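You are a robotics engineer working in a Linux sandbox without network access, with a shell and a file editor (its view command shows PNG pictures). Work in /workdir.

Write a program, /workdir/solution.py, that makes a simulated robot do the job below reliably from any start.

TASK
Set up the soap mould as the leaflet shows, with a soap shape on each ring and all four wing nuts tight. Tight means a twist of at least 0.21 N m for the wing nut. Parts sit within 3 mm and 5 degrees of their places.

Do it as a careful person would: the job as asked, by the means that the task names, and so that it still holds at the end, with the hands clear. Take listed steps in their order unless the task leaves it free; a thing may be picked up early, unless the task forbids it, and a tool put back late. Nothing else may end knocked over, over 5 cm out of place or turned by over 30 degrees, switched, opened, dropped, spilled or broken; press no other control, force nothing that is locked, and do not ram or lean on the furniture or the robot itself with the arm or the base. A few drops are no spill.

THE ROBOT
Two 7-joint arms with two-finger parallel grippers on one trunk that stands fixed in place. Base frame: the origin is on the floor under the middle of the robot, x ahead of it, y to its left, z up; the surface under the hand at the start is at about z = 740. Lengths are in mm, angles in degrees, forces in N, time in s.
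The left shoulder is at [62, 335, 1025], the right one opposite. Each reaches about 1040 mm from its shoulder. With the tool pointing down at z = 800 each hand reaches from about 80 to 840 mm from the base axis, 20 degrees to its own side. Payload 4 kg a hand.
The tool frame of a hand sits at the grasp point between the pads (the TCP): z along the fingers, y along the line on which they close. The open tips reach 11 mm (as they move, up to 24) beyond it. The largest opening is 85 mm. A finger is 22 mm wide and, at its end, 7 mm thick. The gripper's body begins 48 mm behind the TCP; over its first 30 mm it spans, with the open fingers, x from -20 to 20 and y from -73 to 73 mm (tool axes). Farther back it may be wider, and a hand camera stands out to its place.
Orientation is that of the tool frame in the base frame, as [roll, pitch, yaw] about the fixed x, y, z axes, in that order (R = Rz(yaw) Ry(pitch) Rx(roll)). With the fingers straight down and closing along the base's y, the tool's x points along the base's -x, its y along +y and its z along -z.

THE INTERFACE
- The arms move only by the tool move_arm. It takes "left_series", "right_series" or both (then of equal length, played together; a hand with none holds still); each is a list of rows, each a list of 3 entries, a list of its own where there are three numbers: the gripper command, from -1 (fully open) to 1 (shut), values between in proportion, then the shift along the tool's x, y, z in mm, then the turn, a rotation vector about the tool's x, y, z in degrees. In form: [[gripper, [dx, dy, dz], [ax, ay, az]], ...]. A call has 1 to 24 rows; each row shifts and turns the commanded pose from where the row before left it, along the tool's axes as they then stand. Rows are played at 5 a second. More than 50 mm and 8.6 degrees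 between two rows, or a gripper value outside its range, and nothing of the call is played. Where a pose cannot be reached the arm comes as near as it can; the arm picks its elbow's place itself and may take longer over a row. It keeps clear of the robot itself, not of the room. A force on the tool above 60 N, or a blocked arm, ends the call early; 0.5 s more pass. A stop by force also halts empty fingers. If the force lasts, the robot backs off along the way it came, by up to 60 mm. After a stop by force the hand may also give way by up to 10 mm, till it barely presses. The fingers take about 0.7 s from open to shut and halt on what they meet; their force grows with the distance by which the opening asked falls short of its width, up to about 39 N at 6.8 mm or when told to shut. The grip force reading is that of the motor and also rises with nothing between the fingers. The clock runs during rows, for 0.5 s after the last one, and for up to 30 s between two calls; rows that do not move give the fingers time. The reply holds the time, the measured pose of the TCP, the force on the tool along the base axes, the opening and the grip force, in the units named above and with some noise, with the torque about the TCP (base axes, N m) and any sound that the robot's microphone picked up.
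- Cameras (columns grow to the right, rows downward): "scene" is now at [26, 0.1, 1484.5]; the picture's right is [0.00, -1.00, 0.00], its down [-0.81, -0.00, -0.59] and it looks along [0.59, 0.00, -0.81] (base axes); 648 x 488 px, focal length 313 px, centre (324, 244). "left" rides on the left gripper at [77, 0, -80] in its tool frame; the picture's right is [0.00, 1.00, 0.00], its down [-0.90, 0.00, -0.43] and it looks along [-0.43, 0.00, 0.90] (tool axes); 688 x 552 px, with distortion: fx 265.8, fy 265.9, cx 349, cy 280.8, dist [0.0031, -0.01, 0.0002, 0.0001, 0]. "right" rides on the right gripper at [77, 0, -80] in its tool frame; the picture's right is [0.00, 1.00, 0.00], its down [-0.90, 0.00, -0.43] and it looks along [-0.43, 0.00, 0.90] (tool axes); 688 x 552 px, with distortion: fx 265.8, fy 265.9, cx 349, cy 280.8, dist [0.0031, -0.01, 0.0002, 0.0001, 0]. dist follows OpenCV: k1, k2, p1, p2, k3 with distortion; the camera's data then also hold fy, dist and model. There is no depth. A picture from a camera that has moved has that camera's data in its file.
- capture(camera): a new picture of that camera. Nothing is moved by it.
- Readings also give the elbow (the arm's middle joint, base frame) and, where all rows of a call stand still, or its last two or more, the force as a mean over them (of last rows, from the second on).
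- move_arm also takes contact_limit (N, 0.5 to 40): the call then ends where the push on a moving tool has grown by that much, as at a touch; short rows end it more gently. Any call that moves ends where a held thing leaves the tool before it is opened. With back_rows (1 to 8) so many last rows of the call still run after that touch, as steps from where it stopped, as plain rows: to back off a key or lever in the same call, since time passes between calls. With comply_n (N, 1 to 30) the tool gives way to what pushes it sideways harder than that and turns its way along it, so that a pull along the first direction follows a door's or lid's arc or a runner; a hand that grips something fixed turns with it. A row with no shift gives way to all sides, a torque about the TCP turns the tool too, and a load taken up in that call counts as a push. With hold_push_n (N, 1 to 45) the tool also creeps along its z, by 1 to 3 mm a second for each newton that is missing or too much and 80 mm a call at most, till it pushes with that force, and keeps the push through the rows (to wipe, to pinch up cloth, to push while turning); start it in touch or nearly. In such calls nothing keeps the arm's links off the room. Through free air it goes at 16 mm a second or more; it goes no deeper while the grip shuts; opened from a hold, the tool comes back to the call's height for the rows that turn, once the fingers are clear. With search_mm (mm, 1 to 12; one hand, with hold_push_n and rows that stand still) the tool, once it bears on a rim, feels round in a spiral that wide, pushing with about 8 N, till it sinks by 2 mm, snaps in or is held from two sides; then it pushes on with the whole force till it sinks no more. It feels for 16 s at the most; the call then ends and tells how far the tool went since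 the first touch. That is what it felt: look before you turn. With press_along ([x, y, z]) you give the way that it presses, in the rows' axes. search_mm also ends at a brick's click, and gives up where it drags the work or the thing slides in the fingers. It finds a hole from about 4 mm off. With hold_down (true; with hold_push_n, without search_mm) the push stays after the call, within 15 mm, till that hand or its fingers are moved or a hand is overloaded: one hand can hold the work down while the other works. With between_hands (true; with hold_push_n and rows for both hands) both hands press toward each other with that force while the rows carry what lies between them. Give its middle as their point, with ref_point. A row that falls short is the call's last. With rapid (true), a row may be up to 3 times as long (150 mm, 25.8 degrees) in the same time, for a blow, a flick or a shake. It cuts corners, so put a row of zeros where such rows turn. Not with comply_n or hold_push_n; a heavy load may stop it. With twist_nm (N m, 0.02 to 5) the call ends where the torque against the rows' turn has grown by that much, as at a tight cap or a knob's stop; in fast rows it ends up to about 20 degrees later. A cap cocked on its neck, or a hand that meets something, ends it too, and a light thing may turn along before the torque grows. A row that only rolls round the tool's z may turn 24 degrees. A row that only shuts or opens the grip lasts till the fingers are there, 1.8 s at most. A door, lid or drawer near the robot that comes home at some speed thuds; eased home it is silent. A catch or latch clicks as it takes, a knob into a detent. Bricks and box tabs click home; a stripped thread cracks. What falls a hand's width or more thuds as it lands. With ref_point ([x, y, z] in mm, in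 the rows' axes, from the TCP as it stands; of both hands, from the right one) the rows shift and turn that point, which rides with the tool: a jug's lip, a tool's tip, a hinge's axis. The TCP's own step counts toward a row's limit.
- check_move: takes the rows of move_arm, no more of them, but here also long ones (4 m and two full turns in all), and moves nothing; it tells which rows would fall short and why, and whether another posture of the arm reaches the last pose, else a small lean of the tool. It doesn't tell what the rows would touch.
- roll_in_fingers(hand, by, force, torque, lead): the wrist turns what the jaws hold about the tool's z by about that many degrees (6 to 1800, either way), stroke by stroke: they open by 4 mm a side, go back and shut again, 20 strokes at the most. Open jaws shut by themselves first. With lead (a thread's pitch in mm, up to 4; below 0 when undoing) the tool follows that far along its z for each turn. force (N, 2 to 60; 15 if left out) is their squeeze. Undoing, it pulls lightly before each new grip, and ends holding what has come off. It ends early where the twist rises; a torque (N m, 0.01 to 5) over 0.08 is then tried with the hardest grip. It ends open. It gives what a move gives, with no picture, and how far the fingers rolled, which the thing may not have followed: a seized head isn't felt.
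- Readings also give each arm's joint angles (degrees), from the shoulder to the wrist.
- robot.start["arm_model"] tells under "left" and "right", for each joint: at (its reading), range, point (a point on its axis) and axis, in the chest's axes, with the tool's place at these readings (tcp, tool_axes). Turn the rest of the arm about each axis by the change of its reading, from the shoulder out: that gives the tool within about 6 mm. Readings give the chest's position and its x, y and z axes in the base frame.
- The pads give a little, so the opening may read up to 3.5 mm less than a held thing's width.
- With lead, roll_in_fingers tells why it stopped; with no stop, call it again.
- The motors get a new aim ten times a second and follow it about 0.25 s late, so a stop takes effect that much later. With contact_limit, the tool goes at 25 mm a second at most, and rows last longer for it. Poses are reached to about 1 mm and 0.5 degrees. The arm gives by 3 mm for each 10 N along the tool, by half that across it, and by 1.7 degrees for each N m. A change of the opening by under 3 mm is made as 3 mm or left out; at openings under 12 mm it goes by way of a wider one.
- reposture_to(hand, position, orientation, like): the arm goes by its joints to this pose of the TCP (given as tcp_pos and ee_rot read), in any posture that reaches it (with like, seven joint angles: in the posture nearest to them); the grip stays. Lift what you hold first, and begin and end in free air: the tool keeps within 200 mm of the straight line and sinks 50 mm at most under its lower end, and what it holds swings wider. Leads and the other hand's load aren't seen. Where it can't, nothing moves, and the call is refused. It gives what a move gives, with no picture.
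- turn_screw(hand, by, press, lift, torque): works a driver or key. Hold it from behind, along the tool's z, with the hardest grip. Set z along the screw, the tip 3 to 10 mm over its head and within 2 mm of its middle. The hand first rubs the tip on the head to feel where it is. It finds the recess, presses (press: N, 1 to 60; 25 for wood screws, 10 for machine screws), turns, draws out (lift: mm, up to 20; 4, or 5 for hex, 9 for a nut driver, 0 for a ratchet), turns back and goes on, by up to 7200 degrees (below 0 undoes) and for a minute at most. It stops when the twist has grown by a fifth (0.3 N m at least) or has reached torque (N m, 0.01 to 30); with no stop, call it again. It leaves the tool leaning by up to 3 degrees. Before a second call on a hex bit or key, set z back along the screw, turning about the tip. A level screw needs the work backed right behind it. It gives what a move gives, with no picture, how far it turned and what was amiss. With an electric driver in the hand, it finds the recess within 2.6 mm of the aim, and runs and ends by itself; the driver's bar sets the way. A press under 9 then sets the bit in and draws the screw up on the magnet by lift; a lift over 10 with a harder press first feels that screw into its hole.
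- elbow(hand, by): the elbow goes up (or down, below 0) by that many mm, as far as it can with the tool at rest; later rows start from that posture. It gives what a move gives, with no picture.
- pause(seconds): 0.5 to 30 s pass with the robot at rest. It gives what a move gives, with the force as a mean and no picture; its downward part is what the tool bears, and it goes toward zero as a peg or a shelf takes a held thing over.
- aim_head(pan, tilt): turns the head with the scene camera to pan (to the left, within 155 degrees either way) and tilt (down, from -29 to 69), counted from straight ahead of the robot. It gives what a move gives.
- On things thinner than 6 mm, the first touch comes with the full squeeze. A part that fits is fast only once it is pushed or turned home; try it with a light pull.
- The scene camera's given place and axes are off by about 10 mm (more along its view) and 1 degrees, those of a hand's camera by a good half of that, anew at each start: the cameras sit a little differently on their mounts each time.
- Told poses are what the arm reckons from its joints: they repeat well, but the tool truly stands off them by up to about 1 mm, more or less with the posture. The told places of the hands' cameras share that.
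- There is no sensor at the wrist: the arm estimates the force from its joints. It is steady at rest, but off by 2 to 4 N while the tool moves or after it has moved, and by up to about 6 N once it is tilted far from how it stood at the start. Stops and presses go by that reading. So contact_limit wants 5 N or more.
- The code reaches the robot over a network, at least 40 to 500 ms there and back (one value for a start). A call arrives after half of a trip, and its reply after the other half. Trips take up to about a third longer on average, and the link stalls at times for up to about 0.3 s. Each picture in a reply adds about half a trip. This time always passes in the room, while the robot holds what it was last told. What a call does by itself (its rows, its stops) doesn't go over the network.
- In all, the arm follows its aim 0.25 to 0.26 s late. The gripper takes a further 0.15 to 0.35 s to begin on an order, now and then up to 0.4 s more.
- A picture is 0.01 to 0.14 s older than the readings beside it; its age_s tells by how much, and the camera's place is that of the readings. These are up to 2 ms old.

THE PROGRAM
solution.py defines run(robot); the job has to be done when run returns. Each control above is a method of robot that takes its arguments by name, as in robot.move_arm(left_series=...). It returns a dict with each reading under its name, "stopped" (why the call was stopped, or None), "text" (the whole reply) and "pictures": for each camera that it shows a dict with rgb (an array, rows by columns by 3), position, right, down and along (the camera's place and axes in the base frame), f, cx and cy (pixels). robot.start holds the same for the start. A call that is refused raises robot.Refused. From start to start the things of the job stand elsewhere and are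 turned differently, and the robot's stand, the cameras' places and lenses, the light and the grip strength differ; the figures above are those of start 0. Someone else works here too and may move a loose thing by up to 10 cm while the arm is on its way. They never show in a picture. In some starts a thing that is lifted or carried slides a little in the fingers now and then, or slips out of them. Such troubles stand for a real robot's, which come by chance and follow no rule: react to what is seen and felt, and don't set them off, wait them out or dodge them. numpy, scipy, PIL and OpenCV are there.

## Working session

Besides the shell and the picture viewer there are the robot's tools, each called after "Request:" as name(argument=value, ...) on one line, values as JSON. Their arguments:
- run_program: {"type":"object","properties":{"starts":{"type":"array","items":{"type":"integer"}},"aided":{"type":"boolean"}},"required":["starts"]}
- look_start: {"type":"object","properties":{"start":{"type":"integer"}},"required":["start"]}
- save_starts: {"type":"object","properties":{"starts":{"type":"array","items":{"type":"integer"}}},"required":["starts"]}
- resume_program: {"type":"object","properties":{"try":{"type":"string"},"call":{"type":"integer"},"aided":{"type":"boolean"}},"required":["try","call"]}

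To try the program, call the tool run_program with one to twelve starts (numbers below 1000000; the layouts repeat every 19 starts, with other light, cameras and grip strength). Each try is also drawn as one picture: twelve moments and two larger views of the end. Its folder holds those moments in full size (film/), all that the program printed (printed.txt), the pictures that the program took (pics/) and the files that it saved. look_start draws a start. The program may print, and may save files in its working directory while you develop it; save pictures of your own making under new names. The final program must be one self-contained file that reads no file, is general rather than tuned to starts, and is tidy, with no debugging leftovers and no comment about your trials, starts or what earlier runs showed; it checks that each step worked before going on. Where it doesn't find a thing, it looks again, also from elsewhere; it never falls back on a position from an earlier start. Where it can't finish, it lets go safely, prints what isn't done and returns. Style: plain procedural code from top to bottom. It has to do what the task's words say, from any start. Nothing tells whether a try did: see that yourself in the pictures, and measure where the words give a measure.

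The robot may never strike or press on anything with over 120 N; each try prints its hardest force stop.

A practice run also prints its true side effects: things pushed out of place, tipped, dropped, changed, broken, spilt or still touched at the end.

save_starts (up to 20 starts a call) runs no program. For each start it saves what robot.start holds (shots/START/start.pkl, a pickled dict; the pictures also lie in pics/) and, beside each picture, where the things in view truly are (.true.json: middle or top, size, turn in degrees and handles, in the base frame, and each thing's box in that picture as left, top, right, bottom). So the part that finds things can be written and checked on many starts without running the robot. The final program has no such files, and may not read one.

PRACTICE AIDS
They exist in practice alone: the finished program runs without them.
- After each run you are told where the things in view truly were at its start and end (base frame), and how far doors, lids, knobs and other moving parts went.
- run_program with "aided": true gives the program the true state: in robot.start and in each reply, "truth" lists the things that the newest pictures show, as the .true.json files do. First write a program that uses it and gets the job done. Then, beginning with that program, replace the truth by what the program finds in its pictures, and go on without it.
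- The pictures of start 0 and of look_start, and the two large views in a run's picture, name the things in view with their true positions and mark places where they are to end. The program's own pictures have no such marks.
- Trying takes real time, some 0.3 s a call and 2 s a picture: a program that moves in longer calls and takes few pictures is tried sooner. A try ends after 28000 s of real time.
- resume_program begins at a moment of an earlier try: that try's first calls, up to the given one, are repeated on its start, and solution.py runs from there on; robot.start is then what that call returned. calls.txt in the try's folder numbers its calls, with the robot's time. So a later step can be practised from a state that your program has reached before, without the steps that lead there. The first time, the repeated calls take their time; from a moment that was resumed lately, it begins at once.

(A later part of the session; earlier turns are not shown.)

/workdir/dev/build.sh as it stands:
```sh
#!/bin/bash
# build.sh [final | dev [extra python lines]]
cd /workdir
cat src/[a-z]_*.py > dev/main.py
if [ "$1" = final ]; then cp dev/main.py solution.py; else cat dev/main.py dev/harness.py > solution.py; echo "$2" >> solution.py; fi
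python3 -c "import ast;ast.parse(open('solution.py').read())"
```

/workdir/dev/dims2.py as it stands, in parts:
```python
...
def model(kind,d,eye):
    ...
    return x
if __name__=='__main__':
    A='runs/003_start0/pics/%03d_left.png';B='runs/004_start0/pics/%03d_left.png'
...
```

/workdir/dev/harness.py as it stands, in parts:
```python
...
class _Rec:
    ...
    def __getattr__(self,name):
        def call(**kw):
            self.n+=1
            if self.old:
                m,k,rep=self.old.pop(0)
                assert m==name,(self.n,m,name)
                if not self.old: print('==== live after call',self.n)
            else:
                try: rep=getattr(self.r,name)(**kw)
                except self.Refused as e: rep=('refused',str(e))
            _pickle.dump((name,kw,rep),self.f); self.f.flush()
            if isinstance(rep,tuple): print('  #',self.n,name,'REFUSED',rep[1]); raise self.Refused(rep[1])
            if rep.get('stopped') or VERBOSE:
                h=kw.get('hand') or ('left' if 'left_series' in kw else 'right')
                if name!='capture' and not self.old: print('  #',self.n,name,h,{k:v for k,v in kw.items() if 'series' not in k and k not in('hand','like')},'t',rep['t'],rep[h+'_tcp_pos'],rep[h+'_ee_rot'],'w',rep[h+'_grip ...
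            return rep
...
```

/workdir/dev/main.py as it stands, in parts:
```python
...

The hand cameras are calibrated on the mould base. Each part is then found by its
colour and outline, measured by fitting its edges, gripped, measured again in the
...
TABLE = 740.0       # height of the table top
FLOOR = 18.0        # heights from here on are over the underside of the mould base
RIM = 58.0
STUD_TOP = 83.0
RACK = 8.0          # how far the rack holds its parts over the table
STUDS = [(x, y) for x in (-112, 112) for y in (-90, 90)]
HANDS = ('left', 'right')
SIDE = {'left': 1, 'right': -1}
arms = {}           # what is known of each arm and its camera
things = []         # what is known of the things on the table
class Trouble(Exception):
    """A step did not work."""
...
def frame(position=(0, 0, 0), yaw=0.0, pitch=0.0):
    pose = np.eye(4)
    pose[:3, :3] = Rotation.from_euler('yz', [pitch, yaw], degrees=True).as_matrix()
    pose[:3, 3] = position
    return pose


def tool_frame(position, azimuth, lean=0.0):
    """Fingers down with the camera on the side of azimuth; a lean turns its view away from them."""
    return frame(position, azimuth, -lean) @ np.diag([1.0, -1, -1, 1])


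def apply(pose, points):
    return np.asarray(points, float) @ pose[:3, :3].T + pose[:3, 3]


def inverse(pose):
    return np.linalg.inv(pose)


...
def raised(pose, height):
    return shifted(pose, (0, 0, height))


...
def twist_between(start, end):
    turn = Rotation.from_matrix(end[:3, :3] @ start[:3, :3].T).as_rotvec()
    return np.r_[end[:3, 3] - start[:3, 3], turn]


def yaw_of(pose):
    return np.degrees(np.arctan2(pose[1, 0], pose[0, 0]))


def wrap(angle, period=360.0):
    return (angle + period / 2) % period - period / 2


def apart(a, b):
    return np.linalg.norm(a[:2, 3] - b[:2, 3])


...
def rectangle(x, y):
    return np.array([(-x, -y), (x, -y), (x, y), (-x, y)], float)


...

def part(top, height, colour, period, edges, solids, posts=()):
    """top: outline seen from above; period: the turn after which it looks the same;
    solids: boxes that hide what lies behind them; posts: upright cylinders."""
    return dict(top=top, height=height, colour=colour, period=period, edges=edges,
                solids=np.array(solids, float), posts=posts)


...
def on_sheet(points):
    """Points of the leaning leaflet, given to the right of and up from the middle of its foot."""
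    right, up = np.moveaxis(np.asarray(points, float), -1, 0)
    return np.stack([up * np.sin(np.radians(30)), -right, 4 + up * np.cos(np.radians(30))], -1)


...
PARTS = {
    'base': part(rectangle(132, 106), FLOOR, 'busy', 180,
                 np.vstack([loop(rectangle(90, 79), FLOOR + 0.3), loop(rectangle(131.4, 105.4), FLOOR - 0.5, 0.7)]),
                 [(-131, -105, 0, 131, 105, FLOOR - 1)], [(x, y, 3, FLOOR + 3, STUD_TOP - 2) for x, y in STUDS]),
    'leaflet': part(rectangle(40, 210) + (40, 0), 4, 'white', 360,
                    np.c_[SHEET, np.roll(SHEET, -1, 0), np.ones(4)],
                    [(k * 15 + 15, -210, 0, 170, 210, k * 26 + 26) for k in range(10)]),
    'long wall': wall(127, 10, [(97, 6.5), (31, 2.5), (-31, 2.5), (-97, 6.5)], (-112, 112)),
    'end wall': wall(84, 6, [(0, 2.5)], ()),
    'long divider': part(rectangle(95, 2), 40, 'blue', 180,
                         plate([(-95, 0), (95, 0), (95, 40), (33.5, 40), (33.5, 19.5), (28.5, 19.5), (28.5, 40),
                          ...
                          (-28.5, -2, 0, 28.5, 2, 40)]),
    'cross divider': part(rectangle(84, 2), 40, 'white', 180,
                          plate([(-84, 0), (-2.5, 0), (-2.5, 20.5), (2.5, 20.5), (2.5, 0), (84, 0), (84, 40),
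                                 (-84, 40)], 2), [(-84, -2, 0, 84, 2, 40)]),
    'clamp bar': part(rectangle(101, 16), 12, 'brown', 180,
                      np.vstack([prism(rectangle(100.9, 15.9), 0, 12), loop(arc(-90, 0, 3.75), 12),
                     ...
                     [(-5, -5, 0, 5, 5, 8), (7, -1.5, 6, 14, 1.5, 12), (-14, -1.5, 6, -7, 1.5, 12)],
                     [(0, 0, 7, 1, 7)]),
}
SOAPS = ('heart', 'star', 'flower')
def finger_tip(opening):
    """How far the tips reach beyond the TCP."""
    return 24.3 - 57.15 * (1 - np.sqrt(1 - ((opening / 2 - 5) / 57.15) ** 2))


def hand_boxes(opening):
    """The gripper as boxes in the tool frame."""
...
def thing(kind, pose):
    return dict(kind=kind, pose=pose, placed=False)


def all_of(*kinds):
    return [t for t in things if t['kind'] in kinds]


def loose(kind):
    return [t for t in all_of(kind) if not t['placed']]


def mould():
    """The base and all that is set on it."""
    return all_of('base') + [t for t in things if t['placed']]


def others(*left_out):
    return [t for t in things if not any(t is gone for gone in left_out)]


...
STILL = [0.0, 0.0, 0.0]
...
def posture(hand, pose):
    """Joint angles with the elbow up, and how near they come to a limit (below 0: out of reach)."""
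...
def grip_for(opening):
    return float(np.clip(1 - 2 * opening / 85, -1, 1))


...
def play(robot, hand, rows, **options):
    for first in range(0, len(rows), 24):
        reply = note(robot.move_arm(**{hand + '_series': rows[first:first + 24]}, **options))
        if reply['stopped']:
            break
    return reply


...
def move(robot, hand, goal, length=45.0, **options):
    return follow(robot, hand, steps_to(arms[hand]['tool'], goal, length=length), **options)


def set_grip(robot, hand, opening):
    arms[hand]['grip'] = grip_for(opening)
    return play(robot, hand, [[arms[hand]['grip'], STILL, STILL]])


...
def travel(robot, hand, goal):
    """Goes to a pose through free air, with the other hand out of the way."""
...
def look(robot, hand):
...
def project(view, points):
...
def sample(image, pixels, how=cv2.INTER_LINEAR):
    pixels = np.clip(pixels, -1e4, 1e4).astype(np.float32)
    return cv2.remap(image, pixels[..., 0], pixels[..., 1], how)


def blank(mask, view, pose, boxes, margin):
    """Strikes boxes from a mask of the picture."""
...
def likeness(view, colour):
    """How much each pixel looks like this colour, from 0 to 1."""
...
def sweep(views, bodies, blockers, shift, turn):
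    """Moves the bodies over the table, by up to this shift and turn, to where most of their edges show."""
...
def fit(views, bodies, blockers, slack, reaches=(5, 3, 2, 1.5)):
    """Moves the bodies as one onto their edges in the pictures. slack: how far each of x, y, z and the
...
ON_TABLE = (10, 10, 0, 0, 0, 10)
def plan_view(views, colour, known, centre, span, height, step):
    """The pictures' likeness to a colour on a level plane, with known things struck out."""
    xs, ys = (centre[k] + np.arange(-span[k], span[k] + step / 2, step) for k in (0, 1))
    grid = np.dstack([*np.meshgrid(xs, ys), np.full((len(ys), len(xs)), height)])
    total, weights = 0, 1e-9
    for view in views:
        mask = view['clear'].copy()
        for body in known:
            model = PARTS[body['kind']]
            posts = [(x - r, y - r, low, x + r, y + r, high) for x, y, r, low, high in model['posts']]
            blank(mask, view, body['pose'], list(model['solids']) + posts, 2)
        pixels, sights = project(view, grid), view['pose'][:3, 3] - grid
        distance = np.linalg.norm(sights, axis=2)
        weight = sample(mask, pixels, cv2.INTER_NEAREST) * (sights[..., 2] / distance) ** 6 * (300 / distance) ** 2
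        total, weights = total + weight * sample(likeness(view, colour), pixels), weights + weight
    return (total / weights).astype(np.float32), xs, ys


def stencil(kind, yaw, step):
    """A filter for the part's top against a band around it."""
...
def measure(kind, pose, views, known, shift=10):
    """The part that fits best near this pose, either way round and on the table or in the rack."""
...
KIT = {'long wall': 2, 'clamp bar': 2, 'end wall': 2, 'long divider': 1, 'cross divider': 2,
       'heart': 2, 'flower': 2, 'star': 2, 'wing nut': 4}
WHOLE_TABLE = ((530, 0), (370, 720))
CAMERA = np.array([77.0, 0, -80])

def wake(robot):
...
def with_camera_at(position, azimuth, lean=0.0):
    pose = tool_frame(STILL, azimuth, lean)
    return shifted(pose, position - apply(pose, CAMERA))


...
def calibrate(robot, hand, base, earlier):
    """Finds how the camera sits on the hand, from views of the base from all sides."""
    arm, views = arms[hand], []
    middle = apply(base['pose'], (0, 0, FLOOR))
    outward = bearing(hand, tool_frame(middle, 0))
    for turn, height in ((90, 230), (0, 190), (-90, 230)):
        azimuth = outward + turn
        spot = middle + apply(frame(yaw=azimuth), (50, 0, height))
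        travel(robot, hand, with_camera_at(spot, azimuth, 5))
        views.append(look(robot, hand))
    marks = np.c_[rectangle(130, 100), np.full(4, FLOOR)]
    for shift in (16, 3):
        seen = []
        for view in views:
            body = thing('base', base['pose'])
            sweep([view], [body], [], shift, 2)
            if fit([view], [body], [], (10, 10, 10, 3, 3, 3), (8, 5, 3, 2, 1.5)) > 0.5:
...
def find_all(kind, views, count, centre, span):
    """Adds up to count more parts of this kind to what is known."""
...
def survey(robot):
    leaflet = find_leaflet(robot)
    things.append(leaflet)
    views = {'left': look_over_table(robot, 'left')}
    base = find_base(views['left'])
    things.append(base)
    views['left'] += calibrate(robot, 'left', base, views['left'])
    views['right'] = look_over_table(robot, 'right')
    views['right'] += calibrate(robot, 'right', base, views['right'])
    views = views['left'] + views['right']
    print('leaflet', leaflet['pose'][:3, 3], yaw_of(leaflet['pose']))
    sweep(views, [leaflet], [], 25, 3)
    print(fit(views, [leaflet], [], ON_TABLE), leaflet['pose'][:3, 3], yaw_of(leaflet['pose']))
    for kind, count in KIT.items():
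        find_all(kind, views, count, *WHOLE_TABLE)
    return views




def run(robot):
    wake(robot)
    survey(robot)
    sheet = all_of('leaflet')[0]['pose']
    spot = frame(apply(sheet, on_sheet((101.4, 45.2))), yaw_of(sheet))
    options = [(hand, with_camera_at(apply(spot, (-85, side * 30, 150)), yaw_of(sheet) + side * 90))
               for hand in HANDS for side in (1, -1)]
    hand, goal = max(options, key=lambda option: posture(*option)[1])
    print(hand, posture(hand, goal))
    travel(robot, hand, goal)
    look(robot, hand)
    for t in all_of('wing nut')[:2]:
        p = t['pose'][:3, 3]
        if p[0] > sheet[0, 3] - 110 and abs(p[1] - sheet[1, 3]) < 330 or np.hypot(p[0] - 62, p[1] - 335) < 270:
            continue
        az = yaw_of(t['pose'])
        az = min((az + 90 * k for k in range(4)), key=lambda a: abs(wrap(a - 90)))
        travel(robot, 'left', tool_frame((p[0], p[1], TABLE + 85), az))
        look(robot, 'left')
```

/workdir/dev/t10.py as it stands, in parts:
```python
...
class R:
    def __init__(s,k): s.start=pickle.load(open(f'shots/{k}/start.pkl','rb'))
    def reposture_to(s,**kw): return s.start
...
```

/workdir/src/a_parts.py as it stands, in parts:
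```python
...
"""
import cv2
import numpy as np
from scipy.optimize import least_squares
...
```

View /workdir/dev/g.png

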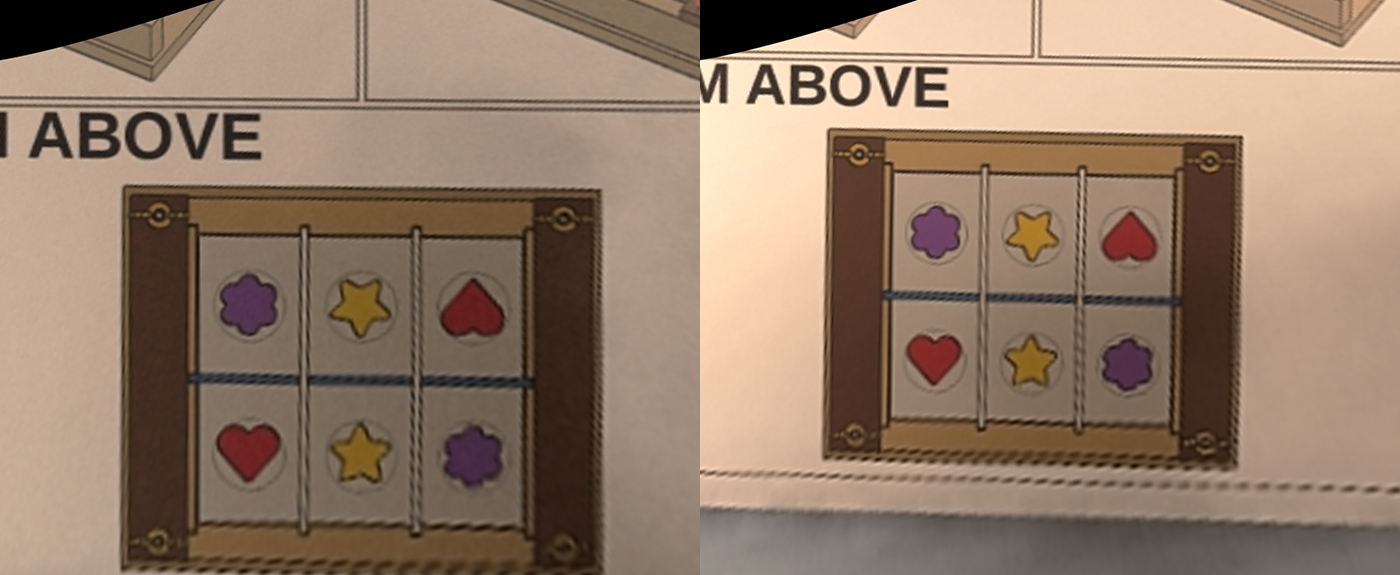

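```bash
cd /workdir; python3 - <<'E'
s=open('src/a_parts.py').read()
s=s.replace('''def part(top, height, colour, period, edges, solids, posts=()):
    """top: outline seen from above; period: the turn after which it looks the same;
    solids: boxes that hide what lies behind them; posts: upright cylinders."""
    return dict(top=top, height=height, colour=colour, period=period, edges=edges,
                solids=np.array(solids, float), posts=posts)
''','''def part(top, height, colour, period, edges, solids, posts=(), bulk=None):
    """top: outline seen from above; period: the turn after which it looks the same; solids: boxes
    that hide what lies behind them; posts: upright cylinders; bulk: boxes to keep the hand out of."""
    bulk = bulk or [(*top.min(0), 0, *top.max(0), height)]
    bulk += [(x - radius, y - radius, 0, x + radius, y + radius, high + 2) for x, y, radius, _, high in posts]
    return dict(top=top, height=height, colour=colour, period=period, edges=edges,
                solids=np.array(solids, float), posts=posts, bulk=np.array(bulk, float))
''')
s=s.replace('''                    [(k * 15 + 15, -210, 0, 170, 210, k * 26 + 26) for k in range(10)]),
''','''                    [(k * 15 + 15, -210, 0, 170, 210, k * 26 + 26) for k in range(10)],
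                    bulk=[(k * 15 - 8, -218, 0, 180, 218, k * 26 + 30) for k in range(10)]),
    'rack': part(rectangle(70, 92), 15, None, 180, None, [(-66, -80, 0, 66, 80, 14)]),
''')
s=s.replace('''                     [(0, 0, 7, 1, 7)]),''','''                     [(0, 0, 7, 1, 7)], [(-16, -4, 0, 16, 4, 18)]),''')
open('src/a_parts.py','w').write(s)

s=open('src/c_see.py').read()
s=s.replace('''            model = PARTS[body['kind']]
            posts = [(x - r, y - r, low, x + r, y + r, high) for x, y, r, low, high in model['posts']]
            blank(mask, view, body['pose'], list(model['solids']) + posts, 2)
''','''            if body['kind'] != 'rack':
                blank(mask, view, body['pose'], PARTS[body['kind']]['bulk'], 2)
''')
open('src/c_see.py','w').write(s)

s=open('src/d_survey.py').read()
s=s.replace('''    for turn, height in ((90, 230), (0, 190), (-90, 230)):
        azimuth = outward + turn
        spot = middle + apply(frame(yaw=azimuth), (50, 0, height))
''','''    for turn, aside, height in ((90, 70, 220), (90, -70, 240), (0, 60, 210), (-90, -50, 230)):
        azimuth = outward + turn
        spot = middle + apply(frame(yaw=azimuth), (50, aside, height))
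''')
s=s.replace('''    print('leaflet', leaflet['pose'][:3, 3], yaw_of(leaflet['pose']))
    sweep(views, [leaflet], [], 25, 3)
    print(fit(views, [leaflet], [], ON_TABLE), leaflet['pose'][:3, 3], yaw_of(leaflet['pose']))
    for kind, count in KIT.items():
        find_all(kind, views, count, *WHOLE_TABLE)
    return views
''','''    sweep(views, [leaflet], [], 25, 3)
    fit(views, [leaflet], [], ON_TABLE)
    for kind, count in KIT.items():
        find_all(kind, views, count, *WHOLE_TABLE)
    things.extend(thing('rack', raised(t['pose'], TABLE - t['pose'][2, 3])) for t in all_of('long divider'))


def read_plan(view, sheet):
    """The places of the soaps in the leaflet's plan, or None."""
    xs, ys = np.arange(-150, 150, 1.5), np.arange(-120, 120, 1.5)
    pixels = project(view, apply(sheet, on_sheet(PLAN + PLAN_SCALE * np.dstack(np.meshgrid(xs, ys)))))
    shapes = []
    for kind in SOAPS:
        scene = sample(likeness(view, PARTS[kind]['colour']) * view['clear'], pixels).astype(np.float32)
        scores = np.array([cv2.filter2D(scene, -1, stencil(kind, yaw, 1.5)) for yaw in (0, 180)])
        for _ in range(2):
            turned, row, column = np.unravel_index(scores.argmax(), scores.shape)
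            if scores.max() < 0.3:
                return None
            shapes.append((kind, xs[column], ys[row], 180 * turned))
            scores[:, np.hypot(*np.meshgrid(xs - xs[column], ys - ys[row])) < 35] = 0
    spots = np.array([shape[1:3] for shape in shapes])
    misses = np.linalg.norm((spots - spots.mean(0))[:, None] - RINGS, axis=2)
    if misses.min(0).max() > 20:
        return None
    return [(kind, frame((*RINGS[ring], LINER), yaw)) for (kind, _, _, yaw), ring in zip(shapes, misses.argmin(1))]


def read_leaflet(robot):
    sheet = all_of('leaflet')[0]['pose']
    spot = frame(apply(sheet, on_sheet(PLAN)), yaw_of(sheet))
    options = [(hand, with_camera_at(apply(spot, (-back, side * 30, 170)), yaw_of(sheet) + side * 90))
               for back in (90, 130) for hand in HANDS for side in (1, -1)]
    for hand, pose in sorted(options, key=lambda option: -min(posture(*option)[1], 25))[:3]:
        travel(robot, hand, pose)
        plan = read_plan(look(robot, hand), sheet)
        if plan:
            return plan
    raise Trouble('the leaflet cannot be read')
''')
s=s.replace('''CAMERA =''','''PLAN, PLAN_SCALE = np.array([101.4, 45.2]), 0.324    # where on the leaflet its plan is, and how large
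CAMERA =''')
open('src/d_survey.py','w').write(s)
s=open('src/a_parts.py').read()
s=s.replace('''RIM = 58.0
''','''LINER = 18.3
RIM = 58.0
''').replace('''HANDS = (''','''RINGS = np.array([(x, y) for x in (-62, 0, 62) for y in (-41, 41)])
HANDS = (''').replace("rectangle(90, 79), FLOOR + 0.3)","rectangle(90, 79), LINER)")
open('src/a_parts.py','w').write(s)
E
cat > src/e_grip.py <<'E'


# ---------------------------------------------------------------- choosing a grip

# The sides that the camera may be on, how far the fingers sit toward it, and how high their tips.
GRIPS = {'long wall': ((0, 180), 10, 12), 'end wall': ((0, 180), 0, 14), 'long divider': ((0, 180), 0, 14),
         'cross divider': ((0, 180), 22, 14), 'clamp bar': ((0, 180), 0, 3), 'heart': ((0, 180), 0, 9),
         'star': (range(0, 360, 36), 0, 9), 'flower': (range(30, 390, 60), 0, 9), 'wing nut': ((90, 270), 0, 5)}
HOVER = 90.0


def grip_on(kind, turn, lean):
    """The tool's pose in the part's frame, and the part's width between the pads."""
    _, offset, tips = GRIPS[kind]
    across = PARTS[kind]['top'] @ frame(yaw=turn)[:2, 1]
    slant = np.radians(lean)
    reach = finger_tip(np.ptp(across))
    position = (offset - (reach - 12) * np.sin(slant), (across.max() + across.min()) / 2,
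                tips + reach * np.cos(slant) + 11 * abs(np.sin(slant)))
    return frame(yaw=turn) @ tool_frame(position, 0, lean), np.ptp(across)


def clearance(tool, opening, bodies):
    """How far the hand, with its camera and wrist, keeps from these bodies."""
    boxes = list(hand_boxes(opening)) + [(45, -25, -115, 105, 25, -62), (-48, -48, -330, 48, 48, -75)]
    points = apply(tool, np.vstack([
        np.stack(np.meshgrid(*[np.linspace(box[k], box[k + 3], 5) for k in range(3)]), -1).reshape(-1, 3)
        for box in boxes]))
    gap = np.inf
    for body in bodies:
        if apart(body['pose'], tool) < 400:
            local, bulk = apply(inverse(body['pose']), points)[:, None], PARTS[body['kind']]['bulk']
            gap = min(gap, np.maximum(bulk[:, :3] - local, local - bulk[:, 3:]).max(2).min())
    return gap


def ease(hand, tool, opening, bodies):
    """How well this hand can work at this pose; below 0 it cannot."""
    margin = min(posture(hand, raised(tool, height))[1] for height in (0, HOVER + 30)) - 4
    if margin < 0:
        return margin
    gap = clearance(tool, opening, bodies)
    camera = apply(tool, CAMERA)
    toward_wall = max(0, min(tool[1, 3], -330) - camera[1]) / 8
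    return min(margin, 20) + 3 * min(gap, 7) + 10 - toward_wall if gap > 0.5 else gap - 0.5


def choose_grip(body, goal, leans=(0, 12, -12, 24, -20, 34)):
    """The hand and grip that suit both where the part is and its goal, and the goal the better way round."""
    kind, best = body['kind'], None
    goals = [goal @ frame(yaw=turn) for turn in range(0, 360, PARTS[kind]['period'])]
    for lean in leans:
        for hand in HANDS:
            for turn in GRIPS[kind][0]:
                hold, width = grip_on(kind, turn, lean)
                taking = ease(hand, body['pose'] @ hold, width + 12, others(body))
                for end in goals if taking > 0 else ():
                    setting = ease(hand, end @ hold, width + 6, others(body))
                    score = taking + setting + min(taking, setting) - 1.2 * abs(lean) + 4 * (not arms[hand]['parked'])
                    if setting > 0 and (not best or score > best['score']):
                        best = dict(score=score, hand=hand, hold=hold, width=width, goal=end)
        if best and best['score'] > 125:
            break
    return best
E
cat > src/f_handle.py <<'E'


# ---------------------------------------------------------------- taking and setting parts

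def lower(robot, hand, depth, step, limit=8):
    """Goes straight down in rows of this length, till the hand meets something."""
    start = arms[hand]['tool']
    return move(robot, hand, raised(start, -depth), step, contact_limit=limit)['stopped']


def settle(robot, hand, goal, size, tolerance=0.25):
    """Comes down on a pose in small steps, so that the joints' friction is taken up on the way."""
    for height in (3, 1.5, 0, 0, 0, 0):
        move(robot, hand, raised(goal, height))
        miss = twist_between(arms[hand]['tool'], goal)
        print('      settle', miss[:3].round(2), np.degrees(miss[3:]).round(2))
        if not height and np.hypot(*miss[:2]) + abs(miss[5]) * size < 2 * tolerance:
            break


def measure_in_hand(view, body, hand, slack):
    """Updates how the part sits in the fingers; False if it is not seen there."""
    body['pose'] = view['tool'] @ body['held']
    support = fit([view], [body], others(body), slack, (8, 5, 3, 2, 1.5))
    body['held'] = inverse(view['tool']) @ body['pose']
    return support


def take(robot, body, grip):
    hand, hold, kind = grip['hand'], grip['hold'], body['kind']
    arms[hand]['grip'] = -1.0
    travel(robot, hand, raised(body['pose'] @ hold, HOVER))
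    support, seen = measure(kind, body['pose'], [look(robot, hand)], others(body))
    report('hover', support, seen)
    if support < 0.4:
        raise Trouble('the %s is not where it was' % kind)
    body['pose'] = seen['pose']
    arms[hand]['grip'] = grip_for(grip['width'] + 12)
    above = PARTS[kind]['height'] - GRIPS[kind][2] + 14
    move(robot, hand, raised(body['pose'] @ hold, above), 15)
    support = fit([look(robot, hand)], [body], others(body), (3, 3, 0, 0, 0, 2))
    report('near', support, body)
    move(robot, hand, raised(body['pose'] @ hold, above - 6))
    if move(robot, hand, body['pose'] @ hold, 4, contact_limit=8)['stopped']:
        raise Trouble('the fingers met something beside the %s' % kind)
    set_grip(robot, hand, 0)
    print('      width', arms[hand]['width'], grip['width'])
    body['held'] = inverse(arms[hand]['tool']) @ body['pose']
    move(robot, hand, raised(arms[hand]['tool'], 20), 7)


def put(robot, body, grip, place, entry):
    """entry: how far over its place the part's underside first meets the mould."""
    hand, kind, base = grip['hand'], body['kind'], all_of('base')[0]
    size = np.abs(PARTS[kind]['top']).max()
    hover = max(entry + 8, STUD_TOP + 6 - place[2, 3])
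    travel(robot, hand, raised(base['pose'] @ place @ inverse(body['held']), hover))
    for height in (entry + 6, entry + 2):
        view = look(robot, hand)
        held = measure_in_hand(view, body, hand, (2, 2, 2, 2, 2, 2))
        seen = fit([view], mould(), [body], (5, 5, 0.3, 0.05, 0.05, 3))
        report('held', held, body)
        report('mould', seen, base)
        print('      in hand', twist_between(grip['hold'], inverse(body['held']))[:3].round(2), np.degrees(twist_between(grip['hold'], inverse(body['held']))[3:]).round(2))
        goal = base['pose'] @ place @ inverse(body['held'])
        settle(robot, hand, raised(goal, height), size)
    stopped = lower(robot, hand, 9, 1.5)
    if stopped:
        print('      entry stop', (arms[hand]['tool'][:3, 3] - goal[:3, 3]).round(1), arms[hand]['force'])
        down = inverse(arms[hand]['tool'])[:3, 2] * -1
        reply = play(robot, hand, [[1.0, STILL, STILL]] * 3, hold_push_n=8, search_mm=2.5, press_along=down.tolist())
        print(reply['text'])
    else:
        lower(robot, hand, arms[hand]['tool'][2, 3] - goal[2, 3] - 4, 4)
        lower(robot, hand, arms[hand]['tool'][2, 3] - goal[2, 3] + 3, 1.2, 6)
    print('      end', (arms[hand]['tool'][:3, 3] - goal[:3, 3]).round(1), arms[hand]['force'])
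    if arms[hand]['tool'][2, 3] - goal[2, 3] > 3:
        look(robot, hand)
        raise Trouble('the %s does not go home' % kind)
    set_grip(robot, hand, grip['width'] + 7)
    move(robot, hand, raised(arms[hand]['tool'], HOVER), 15)
    set_grip(robot, hand, 85)
    view = look(robot, hand)
    body['pose'] = base['pose'] @ place
    seen = fit([view], mould(), [body], (5, 5, 0.3, 0.05, 0.05, 3))
    body['pose'] = base['pose'] @ place
    support = fit([view], [body], mould(), (2, 2, 1, 1, 1, 2))
    report('after', support, body)
    report('mould', seen, base)
    miss = twist_between(place, inverse(base['pose']) @ body['pose'])
    print('   placed', kind, miss[:3].round(2), np.degrees(miss[3:]).round(2))
    body['placed'] = True


def set_part(robot, kind, place, entry):
    base = all_of('base')[0]['pose']
    options = [(choose_grip(body, base @ place), body) for body in loose(kind)]
    grip, body = max((o for o in options if o[0]), key=lambda option: option[0]['score'])
    print(kind, grip['hand'], round(grip['score']))
    take(robot, body, grip)
    put(robot, body, grip, inverse(base) @ grip['goal'], entry)
E
cat > src/z_run.py <<'E'


def run(robot):
    wake(robot)
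    survey(robot)
    plan = read_leaflet(robot)
    print([(k, p[:2, 3], yaw_of(p)) for k, p in plan])
    for y, yaw in ((-90, 0), (90, 180)):
        set_part(robot, 'long wall', frame((0, y, FLOOR), yaw), STUD_TOP - FLOOR)
    for x, yaw in ((97, 90), (-97, -90)):
        set_part(robot, 'end wall', frame((x, 0, FLOOR), yaw), 40)
    set_part(robot, 'long divider', frame((0, 0, LINER)), 40)
    for x in (31, -31):
        set_part(robot, 'cross divider', frame((x, 0, LINER), 90), 40)
    for kind, place in plan:
        set_part(robot, kind, place, 45)
    for x in (112, -112):
        set_part(robot, 'clamp bar', frame((x, 0, RIM), 90), STUD_TOP - RIM)
E
python3 - <<'E'
s=open('/workdir/dev/harness.py').read()
s=s.replace("            if isinstance(rep,tuple)","            if isinstance(rep,dict) and rep.get('truth'):\n                for t in rep['truth']: pass\n                TRUTH[:]=rep['truth']\n            if isinstance(rep,tuple)")
s+='''TRUTH=[]
def report(what,support,body):
    k={'base':'mould base','heart':'soap heart','star':'soap star','flower':'soap flower'}.get(body['kind'],body['kind'])
    h={'base':41.5,'wing nut':9}.get(body['kind'],PARTS[body['kind']]['height']/2)
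    p=apply(body['pose'],(0,0,h)); y=yaw_of(body['pose']); txt=''
    c=[t for t in TRUTH if t['name']==k]
    if c:
        t=min(c,key=lambda t:np.linalg.norm(np.array(t['centre'])-p))
        txt='err %s %.1f'%((p-t['centre']).round(1),wrap(y-t['yaw'],PARTS[body['kind']]['period']))
    print('      %s %s %.2f'%(what,body['kind'],support),p.round(2),round(y,2),txt)
'''
open('/workdir/dev/harness.py','w').write(s)
E
dev/build.sh dev ""; cat > dev/t13.py <<'E'
import sys,pickle,time,json; sys.path.insert(0,'dev')
from main import *
class R:
    def __init__(s,k): s.start=pickle.load(open(f'shots/{k}/start.pkl','rb'))
    def reposture_to(s,**kw): return s.start
NAME={'mould base':'base','soap heart':'heart','soap star':'star','soap flower':'flower'}
LEAF={0:(754,26,1.4),1:(804,118,3),2:(682,-32,-.7),3:(652,-18,12.9),4:(782,170,-2.6),5:(576,104,-3),6:(694,102,2.3),7:(684,42,10.4),8:(700,-90,3.9),9:(716,-176,2.3),10:(677,-82,-6.7),11:(742,-120,6.7),12:(724,26,5.1),13:(748,21,6.6),14:(636,178,-1.6),15:(682,98,-7.4),16:(788,190,-9),17:(730,-126,-6.7),18:(812,-164,2.8)}
def load(k):
    wake(R(k))
    for t in json.load(open(f'shots/{k}/pics/000_scene.true.json'))['things']:
        kind=NAME.get(t['name'],t['name'])
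        things.append(thing(kind,frame((*t['centre'][:2],t['foot_top_z'][0]),t['yaw'])))
    things.append(thing('leaflet',frame((*LEAF[k][:2],740),LEAF[k][2])))
    things.extend(thing('rack', raised(t['pose'], TABLE - t['pose'][2, 3])) for t in all_of('long divider'))
if __name__=='__main__':
  jobs=[('long wall',frame((0,y,FLOOR),a)) for y,a in ((-90,0),(90,180))]+[('end wall',frame((x,0,FLOOR),a)) for x,a in ((97,90),(-97,-90))]+[('long divider',frame((0,0,LINER)))]+[('cross divider',frame((x,0,LINER),90)) for x in (31,-31)]
  jobs+=[(k,frame((s*x,s*41,LINER),90+90*s)) for k,x in (('flower',-62),('star',0),('heart',62)) for s in (1,-1)]+[('clamp bar',frame((x,0,RIM),90)) for x in (112,-112)]
  for k in map(int,sys.argv[1:]):
    load(k); base=all_of('base')[0]['pose']; out=[]; t0=time.time()
    for kind,place in jobs:
        o=[(choose_grip(b,base@place),b) for b in loose(kind)]
        o=[x for x in o if x[0]]
        if not o: out.append(kind+':NONE'); continue
        g,b=max(o,key=lambda x:x[0]['score'])
        lean=np.degrees(np.arccos(-g['hold'][2,2]))*np.sign(g['hold'][2,0])
        out.append('%s%s%d/%d'%(kind[:2],g['hand'][0].upper(),g['score'],lean))
        b['pose']=g['goal']; b['placed']=True
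    studs=[[int(max(posture(h,tool_frame(apply(base,(x,y,110)),a))[1] for a in (0,90))) for h in HANDS] for x,y in STUDS]
    print(k,' '.join(out),studs,round(time.time()-t0))
E
python3 dev/t13.py 0 1 2 3 4 5 6 7 8 9 > /tmp/a.txt & python3 dev/t13.py 10 11 12 13 14 15 16 17 18 > /tmp/b.txt; wait; cat /tmp/a.txt /tmp/b.txt
```

```text
0 loL153/0 long wall:NONE enR147/0 enR153/0 loR153/0 crR147/0 crL136/0 flR147/0 flR111/12 stR142/0 stR127/12 heR150/0 heR120/12 clL118/12 clL131/0 [[47, 59], [47, 30], [47, 38], [-63, 53]] 7
10 loR152/0 loR152/0 enR141/0 enR153/0 loR142/0 crL153/0 crL153/0 flR147/0 flR147/0 stR142/0 stR131/0 heR150/0 heR149/0 clL131/0 clL131/0 [[43, 59], [51, 33], [51, 36], [-20, 55]] 4/workdir/dev/t13.py:25: RuntimeWarning: invalid value encountered in arccos
  lean=np.degrees(np.arccos(-g['hold'][2,2]))*np.sign(g['hold'][2,0])
Traceback (most recent call last):
  File "/workdir/dev/t13.py", line 26, in <module>
    out.append('%s%s%d/%d'%(kind[:2],g['hand'][0].upper(),g['score'],lean))
               ~~~~~~~~~~~^~~~~~~~~~~~~~~~~~~~~~~~~~~~~~~~~~~~~~~~~~~~~~~~
ValueError: cannot convert float NaN to integer
/workdir/dev/t13.py:25: RuntimeWarning: invalid value encountered in arccos
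  lean=np.degrees(np.arccos(-g['hold'][2,2]))*np.sign(g['hold'][2,0])
Traceback (most recent call last):
  File "/workdir/dev/t13.py", line 26, in <module>
    out.append('%s%s%d/%d'%(kind[:2],g['hand'][0].upper(),g['score'],lean))
               ~~~~~~~~~~~^~~~~~~~~~~~~~~~~~~~~~~~~~~~~~~~~~~~~~~~~~~~~~~~
ValueError: cannot convert float NaN to integer
```

```bash
cd /workdir; sed -i 's/np.arccos(-g\[.hold.\]\[2,2\])/np.arccos(min(1,-g["hold"][2,2]))/' dev/t13.py; cat > /tmp/x.py <<'E'
import sys; sys.path.insert(0,'dev')
from t13 import *
load(0); base=all_of('base')[0]['pose']
for b in loose('long wall'):
  for hand in HANDS:
    for turn in (0,180):
        hold,w=grip_on('long wall',turn,0)
        print(hand,turn,b['pose'][:2,3],round(ease(hand,b['pose']@hold,32,others(b))),[(round(ease(hand,base@frame((0,y,FLOOR),a)@hold,26,others(b))),round(clearance(base@frame((0,y,FLOOR),a)@hold,26,others(b)),1),posture(hand,raised(base@frame((0,y,FLOOR),a)@hold,120))[1].round()) for y,a in ((-90,0),(90,180))])
E
python3 /tmp/x.py;python3 dev/t13.py 0 1 2 3 4 5 6 7 8 9 > /tmp/a.txt & python3 dev/t13.py 10 11 12 13 14 15 16 17 18 > /tmp/b.txt; wait; cat /tmp/a.txt /tmp/b.txt
```

```text
left 0 [390.  49.] 38 [(51, np.float64(12.3), np.float64(51.0)), (51, np.float64(12.3), np.float64(25.0))]
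left 180 [390.  49.] 32 [(51, np.float64(12.3), np.float64(48.0)), (47, np.float64(12.3), np.float64(20.0))]
right 0 [390.  49.] 38 [(51, np.float64(12.3), np.float64(52.0)), (51, np.float64(12.3), np.float64(38.0))]
right 180 [390.  49.] 32 [(51, np.float64(12.3), np.float64(55.0)), (51, np.float64(12.3), np.float64(33.0))]
left 0 [452. 263.] 51 [(51, np.float64(12.3), np.float64(51.0)), (51, np.float64(12.3), np.float64(25.0))]
left 180 [452. 263.] 51 [(51, np.float64(12.3), np.float64(48.0)), (47, np.float64(12.3), np.float64(20.0))]
right 0 [452. 263.] -30 [(51, np.float64(12.3), np.float64(52.0)), (51, np.float64(12.3), np.float64(38.0))]
right 180 [452. 263.] 46 [(51, np.float64(12.3), np.float64(55.0)), (51, np.float64(12.3), np.float64(33.0))]
0 loL153/0 long wall:NONE enR147/0 enR153/0 loR153/0 crR147/0 crL136/0 flR147/0 flR111/12 stR142/0 stR127/12 heR150/0 heR120/12 clL118/12 clL131/0 [[47, 59], [47, 30], [47, 38], [-63, 53]] 7
1 loL145/0 loL153/0 enR146/0 enL146/0 loL153/0 crL153/0 crL153/0 flR147/0 flR122/0 stR142/0 stR142/0 heR150/0 heR149/0 clL131/0 clL131/0 [[37, 49], [54, -59], [58, 47], [32, 48]] 5
2 loR153/0 loR125/0 enR153/0 enR147/0 loL153/0 crL153/0 crL153/0 flL147/0 flR147/0 stR142/0 stR142/0 heL149/0 heL124/12 clL131/0 clL126/0 [[55, 11], [24, 36], [47, 45], [55, 58]] 4
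3 loR153/0 loL125/0 enL147/0 enL153/0 loL153/0 crL153/0 crL153/0 flR147/0 flR147/0 stR142/0 stL142/0 heL149/0 heR130/0 clL131/0 clL129/0 [[47, 35], [23, 59], [46, 53], [60, 27]] 4
4 loL153/0 loL146/0 enL147/0 enL91/0 loL153/0 crL153/0 crL153/0 flL147/0 flR94/-19 stR140/0 stR142/0 heR150/0 heL106/-20 clL131/0 clL131/0 [[34, 34], [55, -483], [54, 57], [42, 41]] 5
5 loR138/12 loR122/23 enL143/0 enR153/0 loL153/0 crL153/0 crL153/0 flR147/0 flL147/0 stR142/0 stR142/0 heR150/0 heL86/-20 clL131/0 clL119/0 [[36, 27], [12, 59], [56, 59], [49, 44]] 4
6 loR138/-12 loL133/0 end wall:NONE end wall:NONE loL153/0 crL153/0 crL153/0 flL147/0 flR147/0 stR142/0 stR142/0 heL149/0 heR149/0 clL129/0 clL129/0 [[53, 18], [54, 53], [14, 55], [36, 37]] 5
7 loR134/12 loR124/23 enL151/0 enL142/0 loL153/0 crL153/0 crL153/0 flL147/0 flR147/0 stR142/0 stR134/0 heL149/0 heR149/0 clL131/0 clL124/0 [[48, 33], [55, 55], [14, 60], [39, 33]] 4
8 loR136/0 loR146/0 enR153/0 enL153/0 loL153/0 crL153/0 crL153/0 flR147/0 flR147/0 stR142/0 stR142/0 heR150/0 heL150/0 clL131/0 clL129/0 [[52, 49], [50, 58], [19, 47], [48, 21]] 4
9 loR153/0 loR153/0 enR143/0 enR153/0 loR153/0 crR153/0 crR153/0 flR147/0 flR147/0 stR142/0 stR142/0 heR149/0 heR149/0 clL131/0 clL131/0 [[52, 22], [39, 38], [16, 58], [54, 50]] 3
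10 loR152/0 loR152/0 enR141/0 enR153/0 loR142/0 crL153/0 crL153/0 flR147/0 flR147/0 stR142/0 stR131/0 heR150/0 heR149/0 clL131/0 clL131/0 [[43, 59], [51, 33], [51, 36], [-20, 55]] 3
11 loL153/0 loR153/0 enR153/0 enR143/0 loR137/0 crL136/0 crR125/0 flR147/0 flR147/0 stR142/0 stR142/0 heR150/0 heR150/0 clR131/0 clL131/0 [[43, 52], [52, 47], [48, 27], [-13, 61]] 4
12 loR152/0 loR138/12 enR153/0 enR153/0 loR153/0 crR146/0 crR135/0 flR147/0 flR147/0 stL142/0 stL142/0 heR149/0 heL150/0 clL131/0 clL131/0 [[40, 56], [51, 32], [56, 34], [20, 58]] 5
13 loL153/0 loL129/0 enR153/0 enR147/0 loR153/0 crR146/0 crR134/0 flR147/0 flR147/0 stR142/0 stR142/0 heR149/0 heR149/0 clL131/0 clL131/0 [[51, 46], [-36, 54], [43, 41], [49, 27]] 4
14 loL149/0 loR119/-12 enL143/0 enL148/0 loL153/0 crL153/0 crL153/0 flL147/0 flR147/0 stR142/0 stL142/0 heR149/0 heR149/0 clL131/0 clL118/0 [[11, 53], [41, 25], [39, 36], [58, 59]] 5
15 loR138/12 loL130/0 enL153/0 enL147/0 loL153/0 crL153/0 crL153/0 flR147/0 flR147/0 stR142/0 stR142/0 heR150/0 heL136/0 clL131/0 clL130/0 [[19, 53], [51, 24], [46, 36], [52, 58]] 4
16 loL153/0 loL144/0 enL147/0 enR153/0 loL153/0 crL153/0 crL153/0 flR147/0 flR147/0 stR142/0 stR127/12 heR150/0 heL150/0 clL131/0 clL131/0 [[37, 50], [29, 42], [47, 50], [52, -80]] 3
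17 loR153/0 loR153/0 enR153/0 end wall:NONE loR150/0 crR138/0 crR126/0 flR147/0 flR147/0 stR142/0 stR142/0 heR150/0 heR133/0 clL131/0 clL131/0 [[37, 56], [54, 46], [54, 25], [21, 58]] 3
18 loL153/0 loL131/12 enR153/0 enR84/34 loR153/0 crR153/0 crR150/0 flR147/0 flR91/-12 stR142/0 stR142/0 heR150/0 heart:NONE clL118/12 clL118/12 [[54, 52], [39, -38], [44, 49], [-373, 44]] 7
```

```bash
cd /workdir; cat > /tmp/x.py <<'E'
import sys; sys.path.insert(0,'dev')
from t13 import *
for k,kind,place in ((6,'end wall',frame((97,0,FLOOR),90)),(17,'end wall',frame((-97,0,FLOOR),-90)),(18,'heart',frame((-62,-41,LINER),0))):
  load(k); base=all_of('base')[0]['pose']; print(k,base[:2,3],yaw_of(base),LEAF[k])
  for b in loose(kind):
    for hand in HANDS:
      for turn in (0,180):
        hold,w=grip_on(kind,turn,0)
        T=b['pose']@hold
        near=min(others(b),key=lambda o:clearance(T,w+12,[o]))
        print(hand,turn,b['pose'][:3,3],round(yaw_of(b['pose'])),round(ease(hand,T,w+12,others(b))),near['kind'],near['pose'][:3,3],round(ease(hand,base@place@hold,w+6,others(b))))
E
python3 /tmp/x.py; ls runs/004_start0/pics/*.png | head -30; grep -n "w [0-9]" runs/004_start0/printed.txt | head -0; cat runs/004_start0/calls.txt | head -5
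```

```text
6 [434. 100.] -178.0 (694, 102, 2.3)
left 0 [ 255. -192.  740.] -90 -1 rack [ 356. -220.  740.] 51
left 180 [ 255. -192.  740.] -90 -1 rack [ 356. -220.  740.] 49
right 0 [ 255. -192.  740.] -90 -5 rack [ 356. -220.  740.] 51
right 180 [ 255. -192.  740.] -90 -4 rack [ 356. -220.  740.] 51
left 0 [ 465. -165.  740.] 92 -1 rack [ 356. -220.  740.] 51
left 180 [ 465. -165.  740.] 92 -1 rack [ 356. -220.  740.] 49
right 0 [ 465. -165.  740.] 92 -1 rack [ 356. -220.  740.] 51
right 180 [ 465. -165.  740.] 92 -1 rack [ 356. -220.  740.] 51
17 [476. -56.] -94.0 (730, -126, -6.7)
left 0 [324. -91. 740.] -87 51 base [476. -56. 740.] 51
left 180 [324. -91. 740.] -87 51 base [476. -56. 740.] 51
right 0 [324. -91. 740.] -87 47 base [476. -56. 740.] 51
right 180 [324. -91. 740.] -87 48 base [476. -56. 740.] 51
left 0 [ 491. -358.  748.] -88 -579 rack [ 419. -360.  740.] 51
left 180 [ 491. -358.  748.] -88 -571 rack [ 419. -360.  740.] 51
right 0 [ 491. -358.  748.] -88 41 rack [ 419. -360.  740.] 51
right 180 [ 491. -358.  748.] -88 51 rack [ 419. -360.  740.] 51
18 [595. -30.] -89.99999999999999 (812, -164, 2.8)
left 0 [758. -81. 740.] -121 -567 leaflet [ 812. -164.  740.] 51
left 180 [758. -81. 740.] -121 -584 leaflet [ 812. -164.  740.] 51
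right 0 [758. -81. 740.] -121 -216 leaflet [ 812. -164.  740.] 51
right 180 [758. -81. 740.] -121 -58 leaflet [ 812. -164.  740.] 51
left 0 [ 643. -369.  740.] 10 -846 flower [ 625. -295.  740.] 51
left 180 [ 643. -369.  740.] 10 -842 flower [ 625. -295.  740.] 51
right 0 [ 643. -369.  740.] 10 51 flower [ 625. -295.  740.] 51
right 180 [ 643. -369.  740.] 10 49 flower [ 625. -295.  740.] 51
runs/004_start0/pics/000_left.png
runs/004_start0/pics/000_right.png
runs/004_start0/pics/000_scene.png
runs/004_start0/pics/003_left.png
runs/004_start0/pics/006_left.png
runs/004_start0/pics/008_left.png
runs/004_start0/pics/010_left.png
runs/004_start0/pics/013_left.png
runs/004_start0/pics/015_left.png
runs/004_start0/pics/018_left.png
runs/004_start0/pics/020_left.png
runs/004_start0/pics/057_left.png
runs/004_start0/pics/059_left.png
runs/004_start0/pics/062_left.png
runs/004_start0/pics/064_left.png
runs/004_start0/pics/066_left.png
runs/004_start0/pics/068_left.png
runs/004_start0/pics/072_right.png
runs/004_start0/pics/075_right.png
runs/004_start0/pics/077_right.png
runs/004_start0/pics/079_right.png
runs/004_start0/pics/081_right.png
runs/004_start0/pics/084_right.png
runs/004_start0/pics/087_right.png
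runs/004_start0/pics/089_right.png
1 1.5 s move_arm
2 3.5 s move_arm
3 3.5 s capture
4 5.8 s move_arm
5 5.8 s capture
```

```bash
cd /workdir; python3 - <<'E'
s=open('src/e_grip.py').read()
a=s.index('# The sides that'); b=s.index('def clearance')
s=s[:a]+'''# The sides that the camera may be on, how far the fingers sit toward it, and how high their tips may be.
GRIPS = {'long wall': ((0, 180), 10, (12, 22)), 'end wall': ((0, 180), 0, (14, 22)),
         'long divider': ((0, 180), 0, (14, 22)), 'cross divider': ((0, 180), 22, (14, 22)),
         'clamp bar': ((0, 180), 0, (3,)), 'heart': ((0, 180), 0, (9,)), 'star': (range(0, 360, 36), 0, (9,)),
         'flower': (range(30, 390, 60), 0, (9,)), 'wing nut': ((90, 270), 0, (5,))}
HOVER = 90.0


def grip_on(kind, turn, offset, tips, lean):
    """The tool's pose in the part's frame, and the part's width between the pads."""
    across = PARTS[kind]['top'] @ frame(yaw=turn)[:2, 1]
    slant = np.radians(lean)
    reach = finger_tip(np.ptp(across))
    position = (offset - (reach - 12) * np.sin(slant), (across.max() + across.min()) / 2,
                tips + reach * np.cos(slant) + 11 * abs(np.sin(slant)))
    return frame(yaw=turn) @ tool_frame(position, 0, lean), np.ptp(across)


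'''+s[b:]
s=s.replace('''    for lean in leans:
        for hand in HANDS:
            for turn in GRIPS[kind][0]:
                hold, width = grip_on(kind, turn, lean)
''','''    turns, offset, heights = GRIPS[kind]
    for lean, tips in product(leans, heights):
        for hand in HANDS:
            for turn in turns:
                hold, width = grip_on(kind, turn, offset, tips, lean)
''').replace("best = dict(score=score, hand=hand, hold=hold, width=width, goal=end)","best = dict(score=score, hand=hand, hold=hold, width=width, tips=tips, goal=end)").replace("- 1.2 * abs(lean) + 4 * (not arms[hand]['parked'])","- 1.2 * abs(lean) - tips + heights[0]\n                    score += 4 * (not arms[hand]['parked'])")
open('src/e_grip.py','w').write(s)
s=open('src/f_handle.py').read()
s=s.replace("GRIPS[kind][2]","grip['tips']")
open('src/f_handle.py','w').write(s)
s=open('src/a_parts.py').read()
s=s.replace("import cv2\n","from itertools import product\n\nimport cv2\n")
open('src/a_parts.py','w').write(s)
E
dev/build.sh dev ""; python3 dev/t13.py 0 6 17
```

```text
0 loL153/0 loL128/-12 enR147/0 enR153/0 loR153/0 crR147/0 crL136/0 flR147/0 flR111/12 stR142/0 stR127/12 heR150/0 heart:NONE clL118/12 clL131/0 [[47, 59], [47, 30], [47, 38], [-63, 53]] 7
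6 loR138/-12 loL133/0 enL145/0 enL145/0 loL153/0 crL153/0 crL153/0 flL147/0 flR147/0 stR142/0 stR142/0 heL149/0 heR149/0 clL129/0 clL129/0 [[53, 18], [54, 53], [14, 55], [36, 37]] 4
17 loR153/0 loR153/0 enR153/0 enL145/0 loR150/0 crR138/0 crR126/0 flR147/0 flR147/0 stR142/0 stR142/0 heR150/0 heR133/0 clL131/0 clL131/0 [[37, 56], [54, 46], [54, 25], [21, 58]] 3
```

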